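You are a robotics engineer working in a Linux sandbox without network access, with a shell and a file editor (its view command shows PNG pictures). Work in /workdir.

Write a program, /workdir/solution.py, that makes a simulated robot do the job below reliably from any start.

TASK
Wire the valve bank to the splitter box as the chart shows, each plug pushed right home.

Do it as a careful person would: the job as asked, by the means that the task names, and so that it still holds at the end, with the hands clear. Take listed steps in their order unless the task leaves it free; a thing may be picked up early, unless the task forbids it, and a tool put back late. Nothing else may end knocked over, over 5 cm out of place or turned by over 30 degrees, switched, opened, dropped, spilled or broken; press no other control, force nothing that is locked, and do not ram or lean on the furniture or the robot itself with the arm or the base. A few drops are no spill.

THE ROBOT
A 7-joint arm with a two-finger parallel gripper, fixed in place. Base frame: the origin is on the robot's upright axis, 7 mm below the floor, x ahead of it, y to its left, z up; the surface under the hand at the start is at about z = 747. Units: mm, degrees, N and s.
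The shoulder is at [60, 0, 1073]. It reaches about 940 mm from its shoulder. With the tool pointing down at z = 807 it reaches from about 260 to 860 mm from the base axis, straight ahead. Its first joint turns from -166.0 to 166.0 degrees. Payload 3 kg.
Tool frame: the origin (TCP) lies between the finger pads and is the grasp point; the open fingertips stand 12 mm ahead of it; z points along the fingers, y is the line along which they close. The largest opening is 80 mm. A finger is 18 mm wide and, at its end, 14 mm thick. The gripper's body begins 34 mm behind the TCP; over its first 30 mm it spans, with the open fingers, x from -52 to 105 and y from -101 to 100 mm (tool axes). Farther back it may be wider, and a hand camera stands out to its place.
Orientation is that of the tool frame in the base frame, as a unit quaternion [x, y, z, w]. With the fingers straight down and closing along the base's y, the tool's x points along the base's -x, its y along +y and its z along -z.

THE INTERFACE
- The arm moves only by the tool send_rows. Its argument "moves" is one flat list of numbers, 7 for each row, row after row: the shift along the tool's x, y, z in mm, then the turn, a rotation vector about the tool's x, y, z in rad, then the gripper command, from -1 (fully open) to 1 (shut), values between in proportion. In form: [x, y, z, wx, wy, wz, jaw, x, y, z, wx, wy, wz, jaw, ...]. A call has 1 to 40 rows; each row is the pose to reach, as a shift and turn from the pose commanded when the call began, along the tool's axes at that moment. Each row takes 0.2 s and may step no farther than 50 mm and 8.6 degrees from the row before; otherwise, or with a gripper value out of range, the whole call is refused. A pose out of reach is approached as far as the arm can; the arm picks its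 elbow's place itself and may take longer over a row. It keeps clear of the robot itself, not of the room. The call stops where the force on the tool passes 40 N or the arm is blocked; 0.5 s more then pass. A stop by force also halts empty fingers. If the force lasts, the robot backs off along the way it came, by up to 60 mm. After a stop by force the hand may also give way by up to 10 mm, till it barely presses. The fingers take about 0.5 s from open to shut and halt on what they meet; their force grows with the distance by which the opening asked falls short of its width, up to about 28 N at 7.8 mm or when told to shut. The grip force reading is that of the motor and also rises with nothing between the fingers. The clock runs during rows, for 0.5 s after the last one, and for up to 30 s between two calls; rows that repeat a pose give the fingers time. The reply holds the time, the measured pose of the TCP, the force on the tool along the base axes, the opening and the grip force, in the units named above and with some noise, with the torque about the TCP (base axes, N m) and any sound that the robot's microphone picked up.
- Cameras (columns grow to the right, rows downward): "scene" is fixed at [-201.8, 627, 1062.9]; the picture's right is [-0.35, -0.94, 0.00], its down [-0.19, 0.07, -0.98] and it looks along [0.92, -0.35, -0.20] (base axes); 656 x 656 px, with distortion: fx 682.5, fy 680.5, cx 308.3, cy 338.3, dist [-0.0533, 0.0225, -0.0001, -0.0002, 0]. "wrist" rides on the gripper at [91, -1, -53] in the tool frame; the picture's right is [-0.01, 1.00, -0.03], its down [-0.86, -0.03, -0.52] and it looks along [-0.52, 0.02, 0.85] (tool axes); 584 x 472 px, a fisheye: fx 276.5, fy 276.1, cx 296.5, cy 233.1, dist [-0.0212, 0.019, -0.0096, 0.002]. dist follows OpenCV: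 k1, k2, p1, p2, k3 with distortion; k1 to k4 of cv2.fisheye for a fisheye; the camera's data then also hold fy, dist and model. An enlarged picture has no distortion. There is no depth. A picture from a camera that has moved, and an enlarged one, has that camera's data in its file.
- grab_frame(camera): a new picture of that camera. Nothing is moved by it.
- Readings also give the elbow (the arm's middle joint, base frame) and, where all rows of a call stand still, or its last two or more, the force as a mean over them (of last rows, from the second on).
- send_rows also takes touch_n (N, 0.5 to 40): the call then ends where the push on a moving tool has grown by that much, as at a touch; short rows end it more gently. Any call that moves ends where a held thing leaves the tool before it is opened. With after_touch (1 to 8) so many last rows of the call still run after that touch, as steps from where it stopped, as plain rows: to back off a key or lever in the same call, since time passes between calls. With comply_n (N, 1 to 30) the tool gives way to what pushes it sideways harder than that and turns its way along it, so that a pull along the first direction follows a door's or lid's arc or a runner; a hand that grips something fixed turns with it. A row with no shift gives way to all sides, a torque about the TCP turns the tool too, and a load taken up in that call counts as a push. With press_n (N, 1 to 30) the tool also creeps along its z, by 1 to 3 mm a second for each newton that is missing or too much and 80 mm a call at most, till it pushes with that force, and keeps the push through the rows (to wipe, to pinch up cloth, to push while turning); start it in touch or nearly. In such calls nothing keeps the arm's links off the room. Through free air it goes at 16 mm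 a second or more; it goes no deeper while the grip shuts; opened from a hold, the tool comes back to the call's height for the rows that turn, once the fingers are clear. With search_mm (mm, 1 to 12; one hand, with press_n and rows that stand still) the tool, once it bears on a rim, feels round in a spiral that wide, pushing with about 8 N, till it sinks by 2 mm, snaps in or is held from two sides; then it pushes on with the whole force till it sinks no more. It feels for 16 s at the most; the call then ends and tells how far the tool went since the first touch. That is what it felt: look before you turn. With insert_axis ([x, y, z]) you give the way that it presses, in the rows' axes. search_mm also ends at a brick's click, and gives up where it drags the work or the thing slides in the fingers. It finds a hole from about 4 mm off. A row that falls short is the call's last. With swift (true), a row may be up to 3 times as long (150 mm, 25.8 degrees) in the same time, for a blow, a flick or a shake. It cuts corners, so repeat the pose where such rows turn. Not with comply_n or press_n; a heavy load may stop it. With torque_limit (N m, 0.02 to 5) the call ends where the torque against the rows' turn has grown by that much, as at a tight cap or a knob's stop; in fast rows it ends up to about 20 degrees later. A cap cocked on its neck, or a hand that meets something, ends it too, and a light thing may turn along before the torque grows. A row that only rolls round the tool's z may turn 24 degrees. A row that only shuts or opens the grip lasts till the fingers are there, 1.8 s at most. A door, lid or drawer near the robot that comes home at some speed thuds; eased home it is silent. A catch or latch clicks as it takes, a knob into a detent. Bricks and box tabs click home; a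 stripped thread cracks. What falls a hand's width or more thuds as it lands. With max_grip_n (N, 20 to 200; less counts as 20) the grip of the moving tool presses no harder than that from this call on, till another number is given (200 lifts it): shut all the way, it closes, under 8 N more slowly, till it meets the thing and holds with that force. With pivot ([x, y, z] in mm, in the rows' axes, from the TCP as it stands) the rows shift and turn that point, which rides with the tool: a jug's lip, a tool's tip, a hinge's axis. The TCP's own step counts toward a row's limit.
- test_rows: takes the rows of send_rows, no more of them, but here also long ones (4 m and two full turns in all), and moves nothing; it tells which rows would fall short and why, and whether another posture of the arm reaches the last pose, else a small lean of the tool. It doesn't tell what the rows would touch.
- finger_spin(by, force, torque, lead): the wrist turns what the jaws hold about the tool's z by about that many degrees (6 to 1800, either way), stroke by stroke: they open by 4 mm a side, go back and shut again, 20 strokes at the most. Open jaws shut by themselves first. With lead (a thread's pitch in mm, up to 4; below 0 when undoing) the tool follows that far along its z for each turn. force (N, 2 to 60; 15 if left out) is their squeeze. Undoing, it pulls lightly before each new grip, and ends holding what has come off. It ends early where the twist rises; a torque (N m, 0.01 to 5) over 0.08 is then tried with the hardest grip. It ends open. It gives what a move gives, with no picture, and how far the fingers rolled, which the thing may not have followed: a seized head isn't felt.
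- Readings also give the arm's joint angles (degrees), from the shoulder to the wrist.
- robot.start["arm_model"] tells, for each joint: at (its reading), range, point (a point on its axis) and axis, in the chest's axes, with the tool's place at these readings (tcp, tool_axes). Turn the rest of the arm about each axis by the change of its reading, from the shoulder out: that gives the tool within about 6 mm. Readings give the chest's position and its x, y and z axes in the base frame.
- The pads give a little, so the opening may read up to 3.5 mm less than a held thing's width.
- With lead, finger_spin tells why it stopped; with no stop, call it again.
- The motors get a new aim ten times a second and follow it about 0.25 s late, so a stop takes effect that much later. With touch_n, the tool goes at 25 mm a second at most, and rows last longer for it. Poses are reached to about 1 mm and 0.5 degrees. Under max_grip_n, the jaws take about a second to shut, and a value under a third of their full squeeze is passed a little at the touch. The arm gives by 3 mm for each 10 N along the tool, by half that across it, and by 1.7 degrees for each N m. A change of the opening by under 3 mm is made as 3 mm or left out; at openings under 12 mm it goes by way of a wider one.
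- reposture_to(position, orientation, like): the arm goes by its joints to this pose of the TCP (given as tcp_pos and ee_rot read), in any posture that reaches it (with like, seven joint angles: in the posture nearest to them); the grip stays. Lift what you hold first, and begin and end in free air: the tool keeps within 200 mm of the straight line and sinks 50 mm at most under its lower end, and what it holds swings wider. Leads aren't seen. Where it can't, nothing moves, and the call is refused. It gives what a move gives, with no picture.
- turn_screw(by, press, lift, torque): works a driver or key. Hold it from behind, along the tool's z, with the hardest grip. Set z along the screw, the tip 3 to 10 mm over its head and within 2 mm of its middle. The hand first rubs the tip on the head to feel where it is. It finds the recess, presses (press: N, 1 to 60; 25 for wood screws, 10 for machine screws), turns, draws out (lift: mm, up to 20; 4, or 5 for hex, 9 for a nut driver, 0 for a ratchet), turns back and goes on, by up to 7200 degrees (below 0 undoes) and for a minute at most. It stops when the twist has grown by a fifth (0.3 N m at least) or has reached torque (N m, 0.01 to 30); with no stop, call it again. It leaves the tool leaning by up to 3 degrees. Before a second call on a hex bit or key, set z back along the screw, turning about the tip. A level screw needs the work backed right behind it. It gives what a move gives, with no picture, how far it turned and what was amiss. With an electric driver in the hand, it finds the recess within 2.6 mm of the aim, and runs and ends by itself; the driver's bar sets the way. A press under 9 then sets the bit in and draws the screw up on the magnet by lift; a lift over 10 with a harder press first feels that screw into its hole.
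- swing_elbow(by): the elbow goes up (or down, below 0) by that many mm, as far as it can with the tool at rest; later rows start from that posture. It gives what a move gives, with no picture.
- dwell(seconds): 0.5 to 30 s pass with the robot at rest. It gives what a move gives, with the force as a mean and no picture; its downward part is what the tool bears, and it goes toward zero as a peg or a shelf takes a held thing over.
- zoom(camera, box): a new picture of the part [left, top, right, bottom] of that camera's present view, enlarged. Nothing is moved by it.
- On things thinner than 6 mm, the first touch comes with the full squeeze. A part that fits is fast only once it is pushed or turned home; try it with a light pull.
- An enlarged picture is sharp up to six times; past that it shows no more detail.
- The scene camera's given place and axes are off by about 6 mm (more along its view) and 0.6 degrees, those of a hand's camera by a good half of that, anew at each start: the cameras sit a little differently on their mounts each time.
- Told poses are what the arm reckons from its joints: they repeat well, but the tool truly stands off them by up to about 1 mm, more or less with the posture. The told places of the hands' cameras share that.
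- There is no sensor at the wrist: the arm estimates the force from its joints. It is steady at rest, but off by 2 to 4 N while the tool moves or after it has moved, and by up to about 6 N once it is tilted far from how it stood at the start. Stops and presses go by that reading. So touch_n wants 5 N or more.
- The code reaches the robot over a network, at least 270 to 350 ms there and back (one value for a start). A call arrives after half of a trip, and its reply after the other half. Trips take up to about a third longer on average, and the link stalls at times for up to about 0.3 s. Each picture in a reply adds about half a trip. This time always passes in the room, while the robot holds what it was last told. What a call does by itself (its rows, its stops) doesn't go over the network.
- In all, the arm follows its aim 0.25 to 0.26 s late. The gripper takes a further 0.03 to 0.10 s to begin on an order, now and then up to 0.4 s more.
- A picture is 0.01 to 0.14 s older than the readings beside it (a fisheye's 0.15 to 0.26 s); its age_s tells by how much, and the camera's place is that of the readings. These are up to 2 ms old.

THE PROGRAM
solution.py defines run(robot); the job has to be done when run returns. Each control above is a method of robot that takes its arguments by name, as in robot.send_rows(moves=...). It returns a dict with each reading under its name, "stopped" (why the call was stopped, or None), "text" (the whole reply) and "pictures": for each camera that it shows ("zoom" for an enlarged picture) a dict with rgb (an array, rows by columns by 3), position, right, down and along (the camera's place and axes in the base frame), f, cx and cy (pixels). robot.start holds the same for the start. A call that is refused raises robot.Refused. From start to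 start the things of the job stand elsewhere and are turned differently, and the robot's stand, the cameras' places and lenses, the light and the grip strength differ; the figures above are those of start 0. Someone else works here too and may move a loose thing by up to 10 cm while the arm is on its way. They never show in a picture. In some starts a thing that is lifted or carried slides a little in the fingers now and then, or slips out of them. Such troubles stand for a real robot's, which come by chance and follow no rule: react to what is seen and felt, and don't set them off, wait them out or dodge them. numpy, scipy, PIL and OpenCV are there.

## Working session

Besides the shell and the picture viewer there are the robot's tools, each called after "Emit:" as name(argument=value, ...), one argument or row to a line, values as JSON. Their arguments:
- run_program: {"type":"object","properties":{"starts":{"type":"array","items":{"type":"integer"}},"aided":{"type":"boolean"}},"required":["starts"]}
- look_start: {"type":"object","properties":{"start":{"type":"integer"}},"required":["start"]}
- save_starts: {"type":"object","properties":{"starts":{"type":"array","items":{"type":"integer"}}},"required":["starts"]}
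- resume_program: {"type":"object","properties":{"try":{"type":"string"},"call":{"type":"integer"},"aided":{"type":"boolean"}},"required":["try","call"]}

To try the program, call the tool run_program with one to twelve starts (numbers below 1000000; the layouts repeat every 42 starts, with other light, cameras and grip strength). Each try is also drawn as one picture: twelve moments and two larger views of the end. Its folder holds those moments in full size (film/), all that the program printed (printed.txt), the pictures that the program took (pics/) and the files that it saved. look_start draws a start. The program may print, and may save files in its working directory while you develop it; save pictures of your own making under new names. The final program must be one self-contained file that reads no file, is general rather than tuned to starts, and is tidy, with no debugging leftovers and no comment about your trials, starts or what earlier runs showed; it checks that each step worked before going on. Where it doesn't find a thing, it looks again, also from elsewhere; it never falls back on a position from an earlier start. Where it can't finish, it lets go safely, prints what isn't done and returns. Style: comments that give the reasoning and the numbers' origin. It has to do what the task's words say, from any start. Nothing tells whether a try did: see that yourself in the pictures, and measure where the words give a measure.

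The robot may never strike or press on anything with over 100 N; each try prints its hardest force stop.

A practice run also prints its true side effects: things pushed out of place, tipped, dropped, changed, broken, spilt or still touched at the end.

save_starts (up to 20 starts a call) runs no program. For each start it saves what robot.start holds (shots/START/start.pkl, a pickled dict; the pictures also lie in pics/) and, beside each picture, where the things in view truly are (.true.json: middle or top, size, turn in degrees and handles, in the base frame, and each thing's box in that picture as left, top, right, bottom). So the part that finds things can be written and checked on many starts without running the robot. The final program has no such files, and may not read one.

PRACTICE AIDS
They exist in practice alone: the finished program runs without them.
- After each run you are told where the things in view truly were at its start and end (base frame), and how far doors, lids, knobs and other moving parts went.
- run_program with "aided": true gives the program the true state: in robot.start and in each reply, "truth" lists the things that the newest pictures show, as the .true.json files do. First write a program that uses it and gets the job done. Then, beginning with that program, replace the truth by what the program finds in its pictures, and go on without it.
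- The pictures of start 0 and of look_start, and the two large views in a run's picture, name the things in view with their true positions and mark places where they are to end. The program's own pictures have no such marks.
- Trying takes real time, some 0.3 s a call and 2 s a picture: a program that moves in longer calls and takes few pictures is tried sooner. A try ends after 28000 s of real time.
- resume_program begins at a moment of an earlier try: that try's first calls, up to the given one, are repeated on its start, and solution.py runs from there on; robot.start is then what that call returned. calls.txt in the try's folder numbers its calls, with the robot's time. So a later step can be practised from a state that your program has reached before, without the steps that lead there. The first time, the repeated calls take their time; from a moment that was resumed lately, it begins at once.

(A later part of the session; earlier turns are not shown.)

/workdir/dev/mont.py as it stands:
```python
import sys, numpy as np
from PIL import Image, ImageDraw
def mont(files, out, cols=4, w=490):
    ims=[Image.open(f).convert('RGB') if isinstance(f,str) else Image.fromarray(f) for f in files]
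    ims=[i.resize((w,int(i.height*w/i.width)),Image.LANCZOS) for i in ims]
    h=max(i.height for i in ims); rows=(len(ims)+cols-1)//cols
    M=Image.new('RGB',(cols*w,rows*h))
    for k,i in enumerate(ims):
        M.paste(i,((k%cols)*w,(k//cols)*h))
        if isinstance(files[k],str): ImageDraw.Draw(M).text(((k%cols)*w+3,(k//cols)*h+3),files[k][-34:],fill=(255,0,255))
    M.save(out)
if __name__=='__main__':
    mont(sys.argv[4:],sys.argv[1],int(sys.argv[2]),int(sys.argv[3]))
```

View /tmp/m1.png

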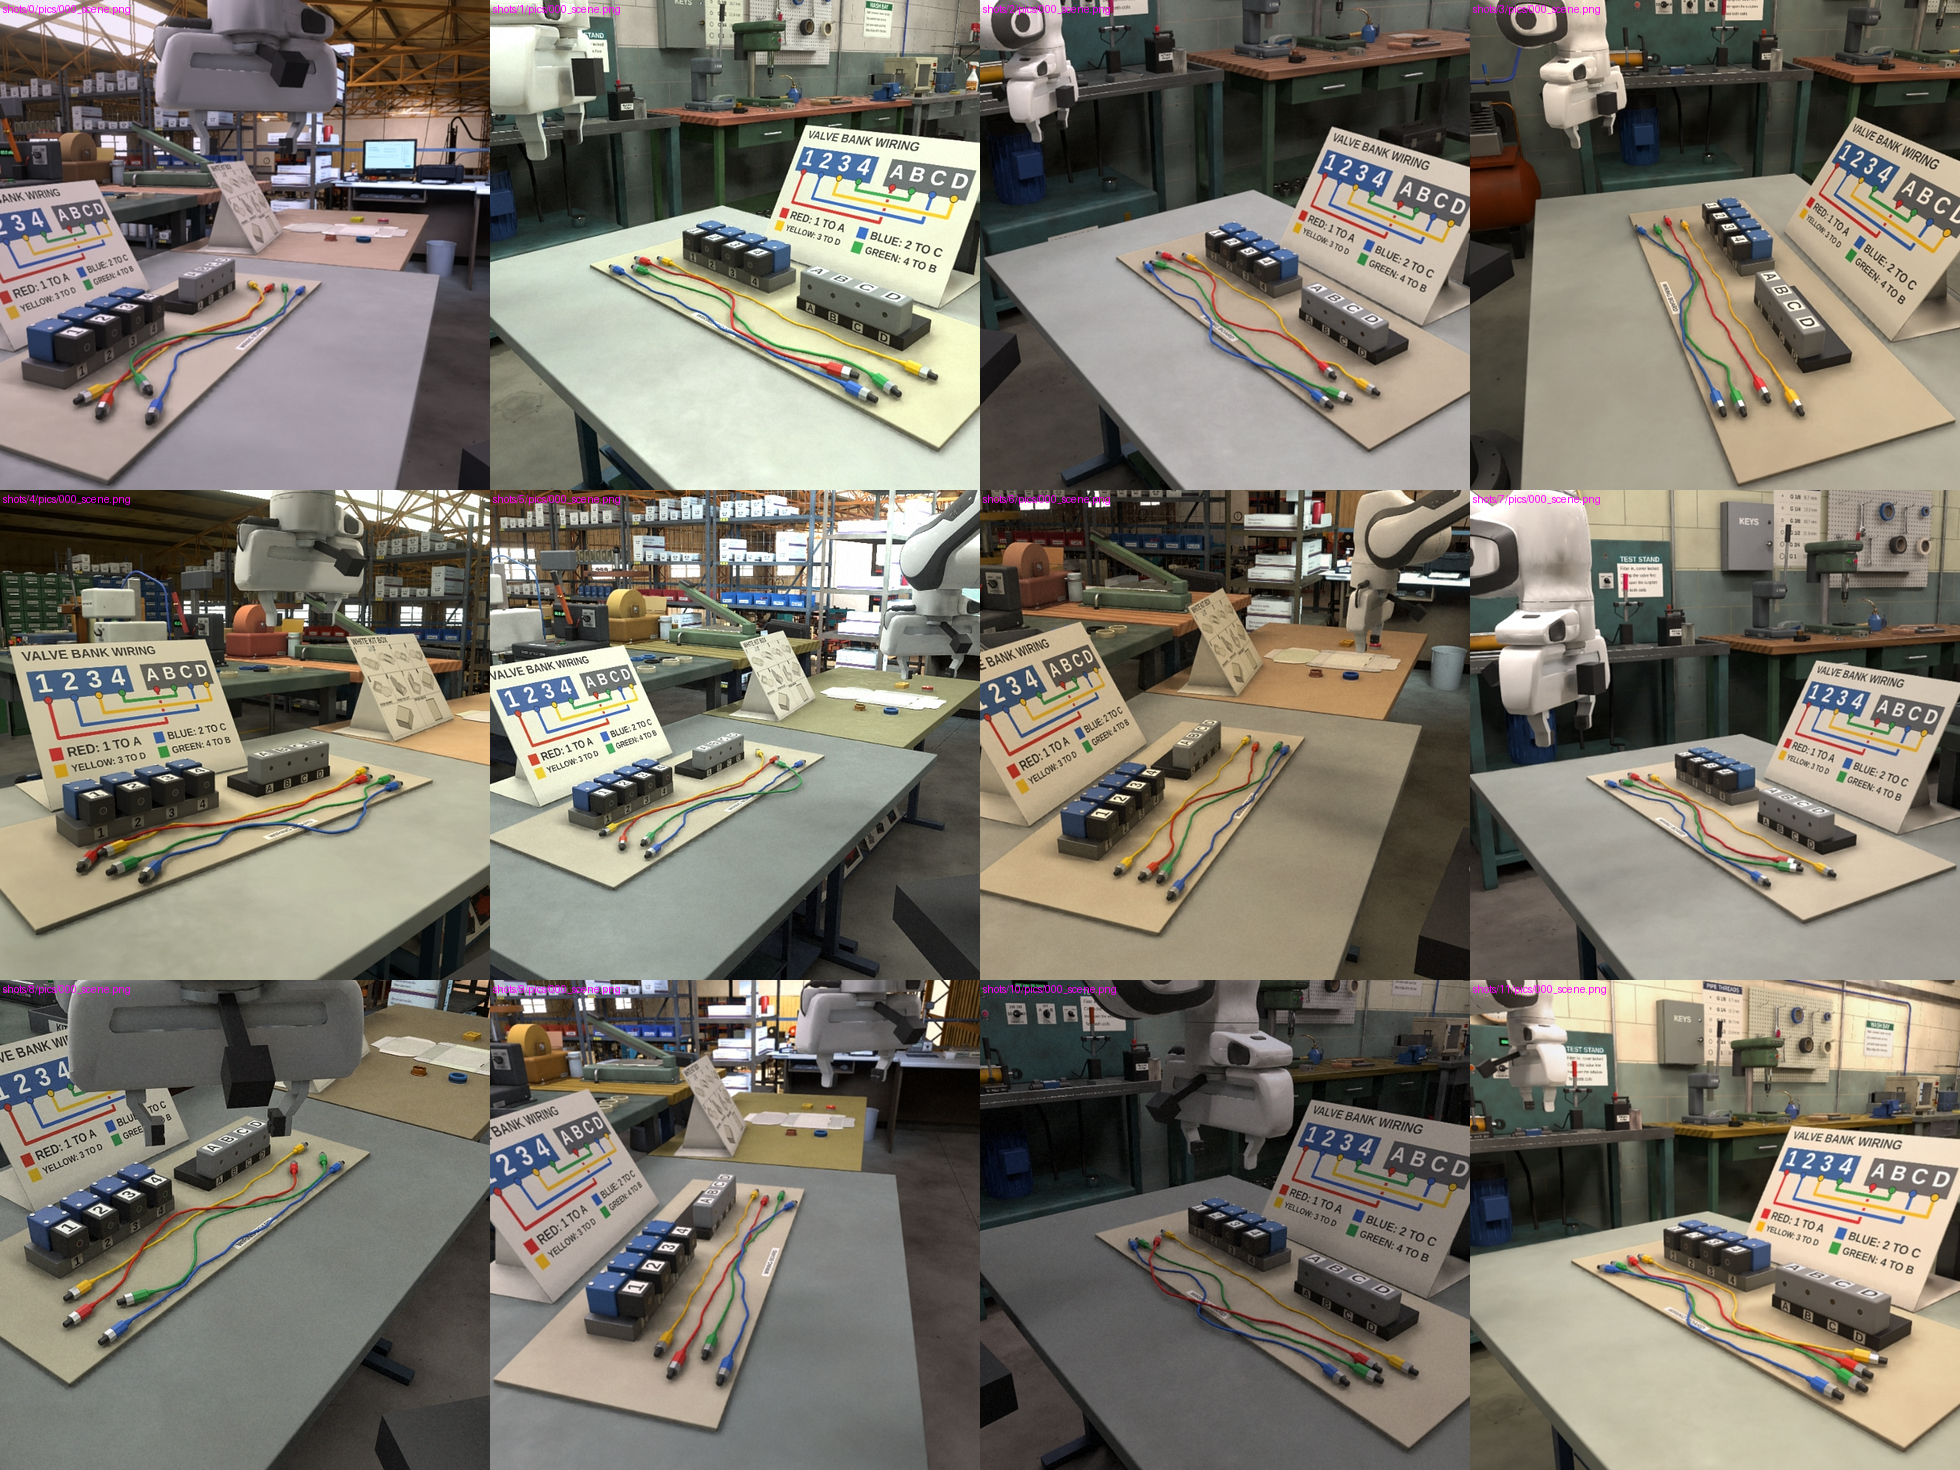

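View /tmp/m2.png

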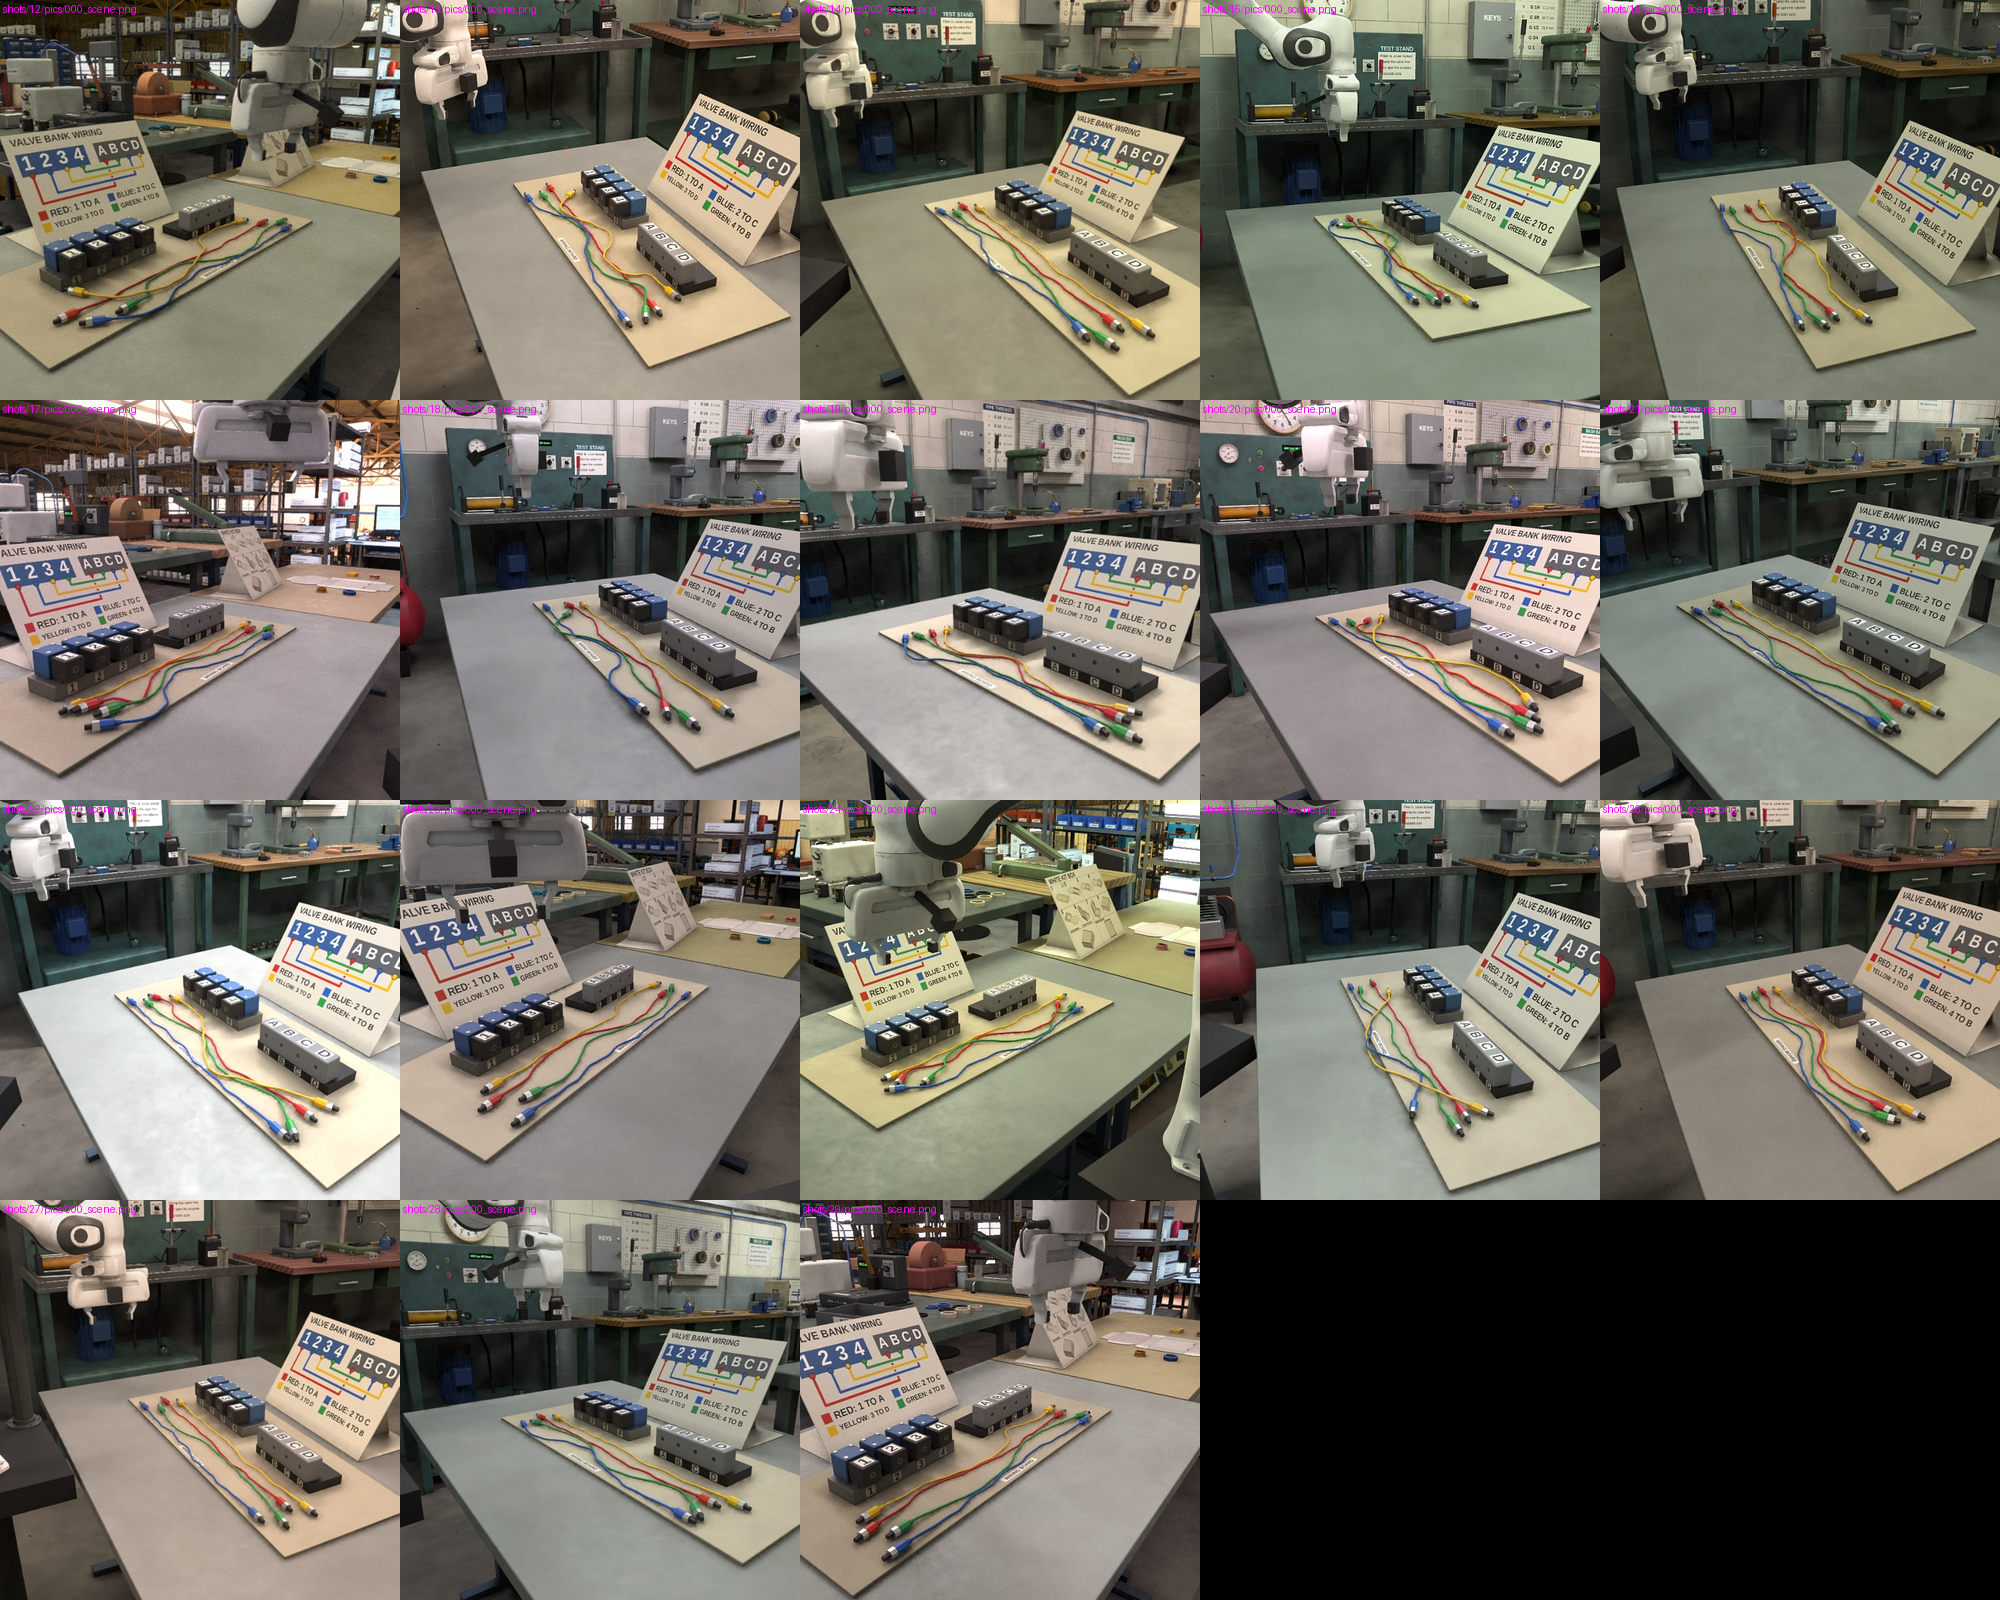

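```bash
cd /workdir; python3 - <<'E'
import json,pickle,numpy as np
for s in range(30):
    d=pickle.load(open(f'shots/{s}/start.pkl','rb'))
    T={}
    for c in ['scene','wrist']:
        for t in json.load(open(f'shots/{s}/pics/000_{c}.true.json'))['things']:
            T[(t['name'],tuple(t['centre']))]=t
    w=d['pictures']['wrist']
    from scipy.spatial.transform import Rotation as Ro
    R=Ro.from_quat(d['ee_rot']).as_matrix()
    print(s,d['tcp_pos'],d['ee_rot'],d['joint angles'],(R.T@(w['position']-d['tcp_pos'])).round(),(R.T@w['along']).round(2),w['f'],w['rgb'].shape,w['model'])
    print('    ',[(t['name'],t['centre'],t.get('size'),t.get('yaw')) for t in T.values() if 'plug' not in t['name'] and 'lead' not in t['name']])
    print('    ',[(t['name'][0],[int(x) for x in t['centre']],int(t.get('yaw')),t['tilt']) for t in T.values() if 'plug' in t['name']], [t['size'] for t in T.values() if 'plug' in t['name']][0])
E
python3 dev/mont.py /tmp/m1.png 4 490 $(for i in $(seq 0 15); do echo shots/$i/pics/000_wrist.png; done)
```

```text
0 [319.9, 402.3, 1069.6] [0.0, 1.0, 0.0, 0.0] [56.8, -11.5, 0.3, 131.8, 0.1, 59.7, 57.1] [ 91.  -0. -52.] [-0.52  0.02  0.86] 276.5 (472, 584, 3) fisheye
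     [('valve bank', [552.0, 546.0, 792.0], [248.0, 87.0, 74.0], -46.0), ('wiring board', [629.0, 411.0, 751.0], [800.0, 320.0, 8.0], -46.0)]
     [('y', [404, 583, 763], 37, 91), ('y', [801, 189, 763], -94, 87), ('r', [368, 570, 763], 67, 87), ('r', [767, 162, 762], -133, 90), ('g', [407, 515, 763], 98, 87), ('g', [755, 131, 762], -114, 90), ('b', [335, 517, 762], 63, 90), ('b', [721, 111, 762], -136, 90)] [15.0, 15.0, 53.0]
1 [401.4, 86.0, 1089.3] [0.0, 1.0, 0.0, 0.0] [13.1, -36.3, 0.9, 150.2, 0.6, 66.1, 13.7] [ 86.  -1. -50.] [-0.49 -0.04  0.87] 308.9 (472, 584, 3) fisheye
     []
     [('y', [409, 586, 759], 47, 90), ('y', [839, 181, 759], -133, 90), ('r', [360, 586, 759], 51, 90), ('r', [729, 175, 759], -119, 90), ('g', [366, 534, 759], 51, 90), ('g', [785, 145, 759], -148, 90), ('b', [317, 533, 759], 47, 90), ('b', [748, 127, 759], -133, 90)] [16.0, 16.0, 56.0]
2 [167.6, 422.2, 1081.8] [0.001, 1.0, -0.001, 0.0] [74.6, -19.8, 1.1, 138.1, 0.4, 61.8, 75.5] [ 91.  -4. -47.] [-0.56  0.03  0.83] 314.1 (472, 584, 3) fisheye
     []
     [('y', [390, 586, 756], 56, 90), ('y', [813, 193, 756], -127, 90), ('r', [330, 583, 756], 66, 90), ('r', [744, 224, 756], -141, 90), ('g', [334, 535, 756], 70, 90), ('g', [769, 160, 756], -112, 90), ('b', [315, 517, 756], 42, 90), ('b', [746, 143, 756], -131, 90)] [15.0, 15.0, 53.0]
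3 [377.4, 280.0, 1016.2] [0.0, 1.0, 0.0, 0.0] [41.2, -17.4, 0.3, 146.2, 0.1, 51.2, 41.4] [ 88.   7. -49.] [-0.54 -0.01  0.84] 303.7 (472, 584, 3) fisheye
     [('valve bank', [615.0, 440.0, 783.0], [247.0, 87.0, 73.0], -48.0), ('wiring board', [686.0, 303.0, 743.0], [800.0, 320.0, 8.0], -48.0)]
     [('y', [468, 482, 754], 42, 90), ('y', [862, 45, 754], -138, 90), ('r', [419, 485, 754], 42, 90), ('r', [814, 48, 754], -138, 90), ('g', [421, 433, 754], 44, 90), ('g', [792, 11, 754], -139, 90), ('b', [386, 413, 754], 57, 90), ('b', [767, -1, 754], -138, 90)] [15.0, 15.0, 52.0]
4 [495.7, -23.1, 1062.3] [0.0, 1.0, 0.001, -0.001] [-1.3, -18.5, -1.7, 139.9, -0.6, 58.8, -2.6] [ 89.   2. -47.] [-0.51 -0.01  0.86] 297.3 (472, 584, 3) fisheye
     [('wiring board', [669.0, -14.0, 736.0], [800.0, 320.0, 8.0], -83.0), ('valve bank', [689.0, 140.0, 778.0], [256.0, 90.0, 76.0], -83.0), ('splitter box', [728.0, -168.0, 777.0], [205.0, 90.0, 74.0], -83.0)]
     [('y', [593, 226, 748], 17, 90), ('y', [668, -334, 748], -161, 90), ('r', [577, 269, 748], 50, 90), ('r', [629, -296, 748], -173, 90), ('g', [535, 234, 748], 17, 90), ('g', [600, -331, 748], -172, 90), ('b', [502, 212, 748], 40, 90), ('b', [562, -310, 748], -173, 90)] [15.0, 15.0, 54.0]
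5 [425.4, 34.5, 1028.1] [0.0, 1.0, 0.0, 0.0] [5.2, -29.2, 0.2, 154.4, 0.1, 54.8, 5.3] [ 88.  -4. -51.] [-0.57 -0.    0.82] 310.5 (472, 584, 3) fisheye
     []
     [('y', [451, 649, 747], 50, 90), ('y', [846, 250, 747], -91, 90), ('r', [391, 626, 747], 84, 90), ('r', [786, 227, 747], -132, 90), ('g', [398, 582, 747], 61, 90), ('g', [745, 224, 748], -73, 87), ('b', [350, 576, 747], 54, 90), ('b', [741, 175, 747], -140, 90)] [14.0, 14.0, 50.0]
6 [410.3, -310.8, 1012.6] [0.0, 1.0, -0.001, 0.001] [33.1, -30.1, -71.2, 136.7, -33.8, 58.7, -16.3] [ 89.  -2. -48.] [-0.57  0.05  0.82] 311.4 (472, 584, 3) fisheye
     [('splitter box', [738.0, -146.0, 783.0], [194.0, 86.0, 70.0], -82.0)]
     [('y', [600, 278, 755], 8, 90), ('y', [677, -304, 755], -172, 90), ('r', [557, 271, 755], 0, 90), ('r', [639, -276, 755], -163, 90), ('g', [533, 265, 755], 12, 90), ('g', [595, -302, 755], -174, 90), ('b', [495, 294, 755], 8, 90), ('b', [572, -288, 755], -172, 90)] [14.0, 14.0, 52.0]
7 [483.4, 37.1, 1021.8] [-0.001, 1.0, -0.001, -0.001] [4.2, -17.6, 0.8, 145.4, 0.2, 52.3, 4.8] [ 93.  -2. -48.] [-0.51  0.04  0.86] 298.4 (472, 584, 3) fisheye
     []
     [('y', [344, 654, 762], 49, 90), ('y', [786, 270, 762], -131, 90), ('r', [295, 652, 762], 53, 90), ('r', [723, 283, 762], -102, 90), ('g', [300, 602, 762], 64, 90), ('g', [730, 264, 762], -94, 90), ('b', [269, 586, 762], 56, 90), ('b', [697, 212, 762], -131, 90)] [14.0, 14.0, 49.0]
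8 [147.8, 409.7, 1121.4] [0.0, 1.0, 0.001, 0.0] [76.9, -24.6, 0.9, 136.5, 0.5, 68.0, 77.5] [ 88.  -5. -47.] [-0.52  0.05  0.85] 311.1 (472, 584, 3) fisheye
     []
     [('y', [437, 555, 762], 42, 90), ('y', [829, 115, 762], -138, 90), ('r', [383, 554, 762], 43, 90), ('r', [743, 153, 763], -109, 87), ('g', [405, 479, 762], 17, 90), ('g', [771, 84, 762], -105, 90), ('b', [340, 509, 762], 42, 90), ('b', [732, 69, 762], -138, 90)] [15.0, 15.0, 53.0]
9 [419.8, 322.1, 1101.2] [0.0, 1.0, 0.0, 0.0] [40.6, -12.4, 1.2, 127.9, 0.3, 64.4, 41.6] [ 92.   6. -52.] [-0.53  0.07  0.85] 305.1 (472, 584, 3) fisheye
     []
     [('y', [402, 656, 750], 46, 90), ('y', [831, 247, 750], -134, 90), ('r', [353, 655, 750], 46, 90), ('r', [782, 247, 750], -134, 90), ('g', [364, 600, 750], 48, 90), ('g', [788, 194, 750], -133, 90), ('b', [310, 603, 750], 46, 90), ('b', [725, 210, 750], -157, 89)] [16.0, 16.0, 57.0]
10 [418.9, -281.6, 1035.5] [0.0, 1.0, 0.001, 0.0] [15.2, -21.1, -51.1, 138.2, -19.5, 57.1, -23.0] [ 94.  -4. -50.] [-0.59  0.06  0.8 ] 320.7 (472, 584, 3) fisheye
     [('splitter box', [646.0, -371.0, 781.0], [198.0, 87.0, 71.0], -96.0), ('wiring board', [626.0, -207.0, 742.0], [800.0, 320.0, 8.0], -96.0), ('valve bank', [681.0, -63.0, 782.0], [248.0, 87.0, 73.0], -96.0)]
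     [('y', [616, 75, 753], -6, 90), ('y', [549, -510, 753], 173, 90), ('r', [576, 63, 754], -47, 86), ('r', [519, -471, 753], 173, 90), ('g', [547, 78, 753], -9, 90), ('g', [498, -484, 753], 179, 90), ('b', [527, 85, 753], -23, 90), ('b', [466, -455, 753], 168, 90)] [15.0, 15.0, 52.0]
11 [441.9, 195.8, 1087.8] [-0.001, 1.0, 0.0, 0.0] [26.7, -21.3, 0.4, 138.6, 0.1, 62.7, 27.0] [ 85.  -4. -50.] [-0.53 -0.03  0.85] 315.1 (472, 584, 3) fisheye
     []
     [('y', [602, 75, 764], -1, 90), ('y', [599, -476, 764], -156, 89), ('r', [575, 84, 764], -15, 90), ('r', [562, -482, 764], 178, 90), ('g', [534, 71, 764], 2, 90), ('g', [533, -495, 764], 171, 90), ('b', [509, 70, 764], 21, 89), ('b', [494, -486, 764], 178, 90)] [16.0, 16.0, 56.0]
12 [408.5, -181.3, 1017.8] [0.0, 1.0, 0.0, 0.001] [-3.1, -25.4, -24.3, 151.0, -12.8, 53.1, -17.6] [ 89.   4. -51.] [-0.52  0.05  0.86] 302.6 (472, 584, 3) fisheye
     [('wiring board', [679.0, -184.0, 747.0], [800.0, 320.0, 8.0], -87.0), ('valve bank', [710.0, -32.0, 787.0], [243.0, 86.0, 72.0], -87.0), ('splitter box', [727.0, -342.0, 786.0], [194.0, 86.0, 70.0], -87.0)]
     [('y', [645, 70, 759], -66, 88), ('y', [666, -431, 758], 167, 90), ('r', [586, 125, 758], 3, 90), ('r', [619, -462, 758], -177, 90), ('g', [539, 38, 759], 5, 90), ('g', [588, -505, 758], 180, 90), ('b', [541, 101, 758], -29, 90), ('b', [551, -471, 758], -177, 90)] [14.0, 14.0, 52.0]
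13 [256.2, 385.6, 1048.4] [0.0, 1.0, 0.0, 0.0] [62.9, -18.3, 0.1, 141.9, 0.0, 56.5, 63.0] [ 87.  -0. -50.] [-0.54  0.01  0.84] 306.4 (472, 584, 3) fisheye
     []
     [('y', [407, 636, 753], 3, 89), ('y', [807, 336, 753], -123, 90), ('r', [334, 647, 753], 51, 90), ('r', [792, 277, 753], -130, 90), ('g', [344, 596, 753], 51, 90), ('g', [784, 251, 755], -157, 85), ('b', [313, 566, 753], 52, 90), ('b', [753, 221, 753], -129, 90)] [15.0, 15.0, 53.0]
14 [75.4, 404.3, 1023.4] [0.0, 1.0, 0.0, 0.0] [70.0, -22.5, 17.6, 148.6, 8.3, 53.2, 81.3] [ 88.  -3. -47.] [-0.54  0.03  0.84] 295.4 (472, 584, 3) fisheye
     []
     [('y', [354, 559, 759], 46, 90), ('y', [775, 146, 759], -134, 90), ('r', [305, 560, 759], 46, 90), ('r', [727, 147, 759], -134, 90), ('g', [308, 509, 759], 44, 90), ('g', [718, 97, 759], -129, 90), ('b', [260, 510, 759], 55, 90), ('b', [677, 110, 759], -144, 90)] [15.0, 15.0, 54.0]
15 [526.5, 2.9, 1018.3] [0.0, 1.0, 0.0, 0.0] [0.3, -10.1, 0.1, 138.4, 0.0, 51.7, 0.4] [ 92.  -1. -48.] [-0.49 -0.02  0.87] 303.5 (472, 584, 3) fisheye
     [('valve bank', [704.0, -44.0, 791.0], [231.0, 81.0, 68.0], -90.0), ('wiring board', [664.0, -194.0, 753.0], [800.0, 320.0, 8.0], -90.0)]
     [('y', [615, 71, 764], 17, 90), ('y', [620, -505, 764], -175, 90), ('r', [591, 119, 764], -1, 90), ('r', [586, -466, 764], 179, 90), ('g', [555, 52, 764], 53, 89), ('g', [561, -472, 764], -174, 90), ('b', [539, 98, 764], -37, 90), ('b', [528, -454, 764], -180, 90)] [14.0, 14.0, 49.0]
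16 [115.4, 477.6, 1040.6] [0.0, 1.0, 0.0, 0.0] [75.3, -9.4, 7.9, 134.0, 1.6, 55.4, 82.2] [ 94.  -4. -50.] [-0.54 -0.01  0.84] 306.8 (472, 584, 3) fisheye
     []
     [('y', [345, 565, 762], 49, 90), ('y', [794, 201, 762], -117, 90), ('r', [331, 520, 762], 53, 90), ('r', [740, 179, 762], -124, 90), ('g', [300, 489, 762], 46, 90), ('g', [734, 144, 762], -117, 90), ('b', [266, 489, 762], 37, 90), ('b', [699, 125, 762], -134, 90)] [14.0, 14.0, 49.0]
17 [304.8, 381.3, 1110.3] [-0.001, 1.0, -0.002, 0.0] [62.0, -17.9, -4.3, 132.0, -1.5, 66.1, 58.4] [ 96.  -3. -52.] [-0.6   0.03  0.8 ] 288.6 (472, 584, 3) fisheye
     []
     [('y', [309, 681, 757], 50, 90), ('y', [762, 301, 757], -130, 90), ('r', [307, 656, 757], 37, 90), ('r', [713, 297, 757], -130, 90), ('g', [290, 620, 757], 35, 90), ('g', [722, 246, 757], -132, 90), ('b', [244, 625, 757], 11, 90), ('b', [654, 263, 757], -135, 90)] [16.0, 16.0, 56.0]
18 [534.7, 63.8, 1072.6] [0.001, 1.0, 0.0, 0.0] [6.9, -11.7, 0.7, 131.5, 0.2, 60.2, 7.6] [ 84.   4. -47.] [-0.5  -0.07  0.86] 303.5 (472, 584, 3) fisheye
     [('valve bank', [801.0, 89.0, 781.0], [251.0, 88.0, 74.0], -84.0), ('wiring board', [777.0, -64.0, 739.0], [800.0, 320.0, 8.0], -84.0)]
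     [('y', [708, 210, 751], 6, 90), ('y', [766, -377, 751], -174, 90), ('r', [669, 224, 751], 17, 90), ('r', [680, -351, 751], 162, 89), ('g', [645, 150, 751], -44, 90), ('g', [699, -388, 751], -174, 90), ('b', [603, 230, 751], 6, 90), ('b', [642, -327, 751], -167, 90)] [15.0, 15.0, 53.0]
19 [411.0, 119.2, 1078.7] [0.0, 1.0, -0.001, -0.001] [17.3, -32.0, 1.3, 148.7, 0.7, 63.4, 18.1] [ 84.   1. -48.] [-0.61 -0.01  0.79] 295.2 (472, 584, 3) fisheye
     []
     [('y', [354, 605, 753], 13, 90), ('y', [776, 262, 753], -107, 90), ('r', [325, 574, 753], 28, 90), ('r', [758, 240, 753], -127, 90), ('g', [297, 547, 753], 53, 90), ('g', [769, 189, 753], -127, 90), ('b', [272, 524, 753], 20, 90), ('b', [725, 201, 753], -138, 90)] [16.0, 16.0, 57.0]
20 [430.5, 224.5, 1080.0] [0.001, 1.0, 0.002, 0.001] [29.5, -20.3, 1.6, 138.8, 0.7, 61.3, 30.7] [ 93.   0. -51.] [-0.51  0.03  0.86] 314.8 (472, 584, 3) fisheye
     [('wiring board', [611.0, 379.0, 747.0], [800.0, 320.0, 8.0], -43.0), ('valve bank', [528.0, 510.0, 789.0], [257.0, 90.0, 76.0], -43.0), ('splitter box', [754.0, 298.0, 788.0], [206.0, 90.0, 74.0], -43.0)]
     [('y', [401, 539, 759], 14, 90), ('y', [762, 170, 759], -158, 90), ('r', [373, 506, 761], 9, 84), ('r', [755, 130, 759], -133, 90), ('g', [334, 488, 759], 39, 90), ('g', [755, 99, 759], -124, 90), ('b', [286, 486, 759], 47, 90), ('b', [717, 82, 759], -134, 90)] [15.0, 15.0, 54.0]
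21 [-7.7, 378.0, 1035.9] [0.0, 1.0, 0.001, 0.001] [69.1, -30.4, 30.2, 150.5, 17.5, 57.6, 86.1] [ 88.  -1. -47.] [-0.49  0.05  0.87] 279.3 (472, 584, 3) fisheye
     [('valve bank', [22.0, 702.0, 787.0], [256.0, 90.0, 76.0], -3.0), ('wiring board', [170.0, 656.0, 745.0], [800.0, 320.0, 8.0], -3.0)]
     [('y', [-111, 627, 757], 87, 90), ('y', [478, 599, 757], -93, 90), ('r', [-148, 594, 757], 87, 90), ('r', [442, 567, 757], -93, 90), ('g', [-111, 559, 757], 94, 90), ('g', [453, 518, 757], -112, 90), ('b', [-146, 526, 757], 87, 90), ('b', [444, 499, 757], -93, 90)] [15.0, 15.0, 54.0]
22 [210.7, 421.0, 1080.1] [0.0, 1.0, 0.0, 0.0] [70.2, -17.6, 0.1, 136.3, 0.0, 61.3, 70.3] [ 88.   6. -49.] [-0.62  0.04  0.78] 299.7 (472, 584, 3) fisheye
     []
     [('y', [427, 597, 746], 51, 90), ('y', [776, 192, 746], -119, 90), ('r', [367, 602, 746], 61, 90), ('r', [738, 167, 746], -140, 90), ('g', [356, 564, 746], 41, 90), ('g', [712, 124, 746], -167, 90), ('b', [308, 569, 746], 40, 90), ('b', [689, 119, 746], -140, 90)] [15.0, 15.0, 54.0]
23 [368.2, 421.7, 1063.7] [0.0, 1.0, 0.0, 0.0] [53.5, -3.8, 0.4, 124.2, 0.0, 59.6, 53.9] [ 94.  -2. -48.] [-0.52 -0.07  0.85] 307.4 (472, 584, 3) fisheye
     [('valve bank', [623.0, 414.0, 778.0], [243.0, 86.0, 72.0], -50.0)]
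     [('y', [478, 461, 750], 39, 90), ('y', [850, 16, 750], -156, 90), ('r', [429, 467, 750], 41, 90), ('r', [783, 21, 750], -135, 90), ('g', [435, 400, 750], 28, 90), ('g', [816, -20, 750], -117, 90), ('b', [380, 419, 750], 40, 90), ('b', [756, -33, 750], -140, 90)] [14.0, 14.0, 52.0]
24 [449.3, 316.9, 1061.6] [0.001, 1.0, 0.0, 0.0] [39.2, -7.1, 0.0, 128.3, 0.0, 58.8, 39.2] [ 83.  -4. -48.] [-0.63 -0.01  0.78] 303.0 (472, 584, 3) fisheye
     [('valve bank', [700.0, 157.0, 775.0], [237.0, 83.0, 70.0], -85.0)]
     [('y', [607, 278, 747], 5, 90), ('y', [661, -307, 747], -175, 90), ('r', [580, 274, 747], 31, 90), ('r', [631, -263, 748], -142, 87), ('g', [545, 229, 748], 20, 86), ('g', [597, -281, 747], -159, 90), ('b', [557, 296, 747], -31, 90), ('b', [571, -272, 747], -172, 90)] [14.0, 14.0, 50.0]
25 [281.2, 482.2, 1073.0] [0.0, 1.0, 0.0, 0.0] [64.8, -2.9, 0.6, 121.7, 0.0, 61.2, 65.3] [ 90.   6. -52.] [-0.52  0.07  0.85] 305.5 (472, 584, 3) fisheye
     [('valve bank', [477.0, 549.0, 784.0], [235.0, 83.0, 70.0], -45.0), ('wiring board', [556.0, 416.0, 746.0], [800.0, 320.0, 8.0], -45.0)]
     [('y', [352, 547, 757], 29, 90), ('y', [720, 190, 758], -94, 86), ('r', [280, 583, 757], 45, 90), ('r', [696, 170, 757], -135, 90), ('g', [272, 526, 757], 34, 90), ('g', [694, 136, 757], -130, 90), ('b', [235, 531, 757], 43, 90), ('b', [615, 143, 757], -162, 90)] [14.0, 14.0, 50.0]
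26 [390.6, 197.5, 1107.8] [0.0, 1.0, 0.0, -0.001] [30.6, -30.4, 0.2, 143.2, 0.2, 67.3, 30.8] [ 89.   1. -53.] [-0.55  0.04  0.83] 315.7 (472, 584, 3) fisheye
     []
     [('y', [397, 597, 756], 50, 90), ('y', [833, 237, 756], -111, 90), ('r', [356, 581, 756], 51, 90), ('r', [785, 227, 756], -110, 90), ('g', [356, 542, 756], 45, 90), ('g', [795, 205, 756], -93, 90), ('b', [327, 524, 756], 45, 90), ('b', [761, 160, 756], -130, 90)] [15.0, 15.0, 54.0]
27 [-74.5, 403.7, 1022.3] [0.0, 1.0, 0.0, 0.0] [80.6, -19.7, 27.3, 145.1, 11.2, 53.1, 99.8] [ 87.   0. -50.] [-0.49  0.06  0.87] 311.3 (472, 584, 3) fisheye
     [('valve bank', [59.0, 670.0, 777.0], [258.0, 91.0, 76.0], -1.0)]
     [('y', [-73, 591, 747], 89, 90), ('y', [518, 582, 747], -91, 90), ('r', [-108, 558, 747], 89, 90), ('r', [482, 549, 747], -91, 90), ('g', [-61, 524, 747], 82, 90), ('g', [524, 515, 747], -99, 90), ('b', [-104, 490, 747], 89, 90), ('b', [486, 481, 747], -91, 90)] [15.0, 15.0, 55.0]
28 [457.6, -55.0, 1064.6] [0.002, 1.0, 0.0, 0.0] [-6.0, -25.2, -1.8, 145.4, -0.8, 59.8, -7.0] [ 95.  -3. -52.] [-0.56 -0.03  0.83] 304.7 (472, 584, 3) fisheye
     [('valve bank', [662.0, -73.0, 775.0], [242.0, 85.0, 72.0], -92.0), ('wiring board', [618.0, -222.0, 735.0], [800.0, 320.0, 8.0], -92.0)]
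     [('y', [584, 58, 746], -2, 90), ('y', [567, -529, 746], 178, 90), ('r', [551, 94, 746], -2, 90), ('r', [534, -493, 746], 178, 90), ('g', [517, 58, 746], 12, 90), ('g', [494, -501, 746], 147, 90), ('b', [484, 72, 746], -19, 90), ('b', [466, -496, 746], 178, 90)] [14.0, 14.0, 51.0]
29 [437.5, -45.7, 1078.9] [0.0, 1.0, 0.0, 0.0] [-5.9, -30.1, -0.9, 147.3, -0.5, 62.8, -6.5] [ 90.   1. -51.] [-0.62  0.03  0.78] 294.9 (472, 584, 3) fisheye
     [('wiring board', [675.0, -81.0, 749.0], [800.0, 320.0, 8.0], -90.0), ('valve bank', [714.0, 69.0, 790.0], [254.0, 89.0, 75.0], -90.0), ('splitter box', [715.0, -241.0, 789.0], [203.0, 89.0, 73.0], -90.0)]
     [('y', [633, 199, 760], 2, 90), ('y', [635, -366, 760], -173, 90), ('r', [600, 229, 760], 7, 90), ('r', [600, -356, 760], -180, 90), ('g', [564, 194, 760], 0, 90), ('g', [553, -385, 760], 164, 90), ('b', [530, 229, 760], 0, 90), ('b', [532, -361, 760], 179, 90)] [15.0, 15.0, 54.0]
```

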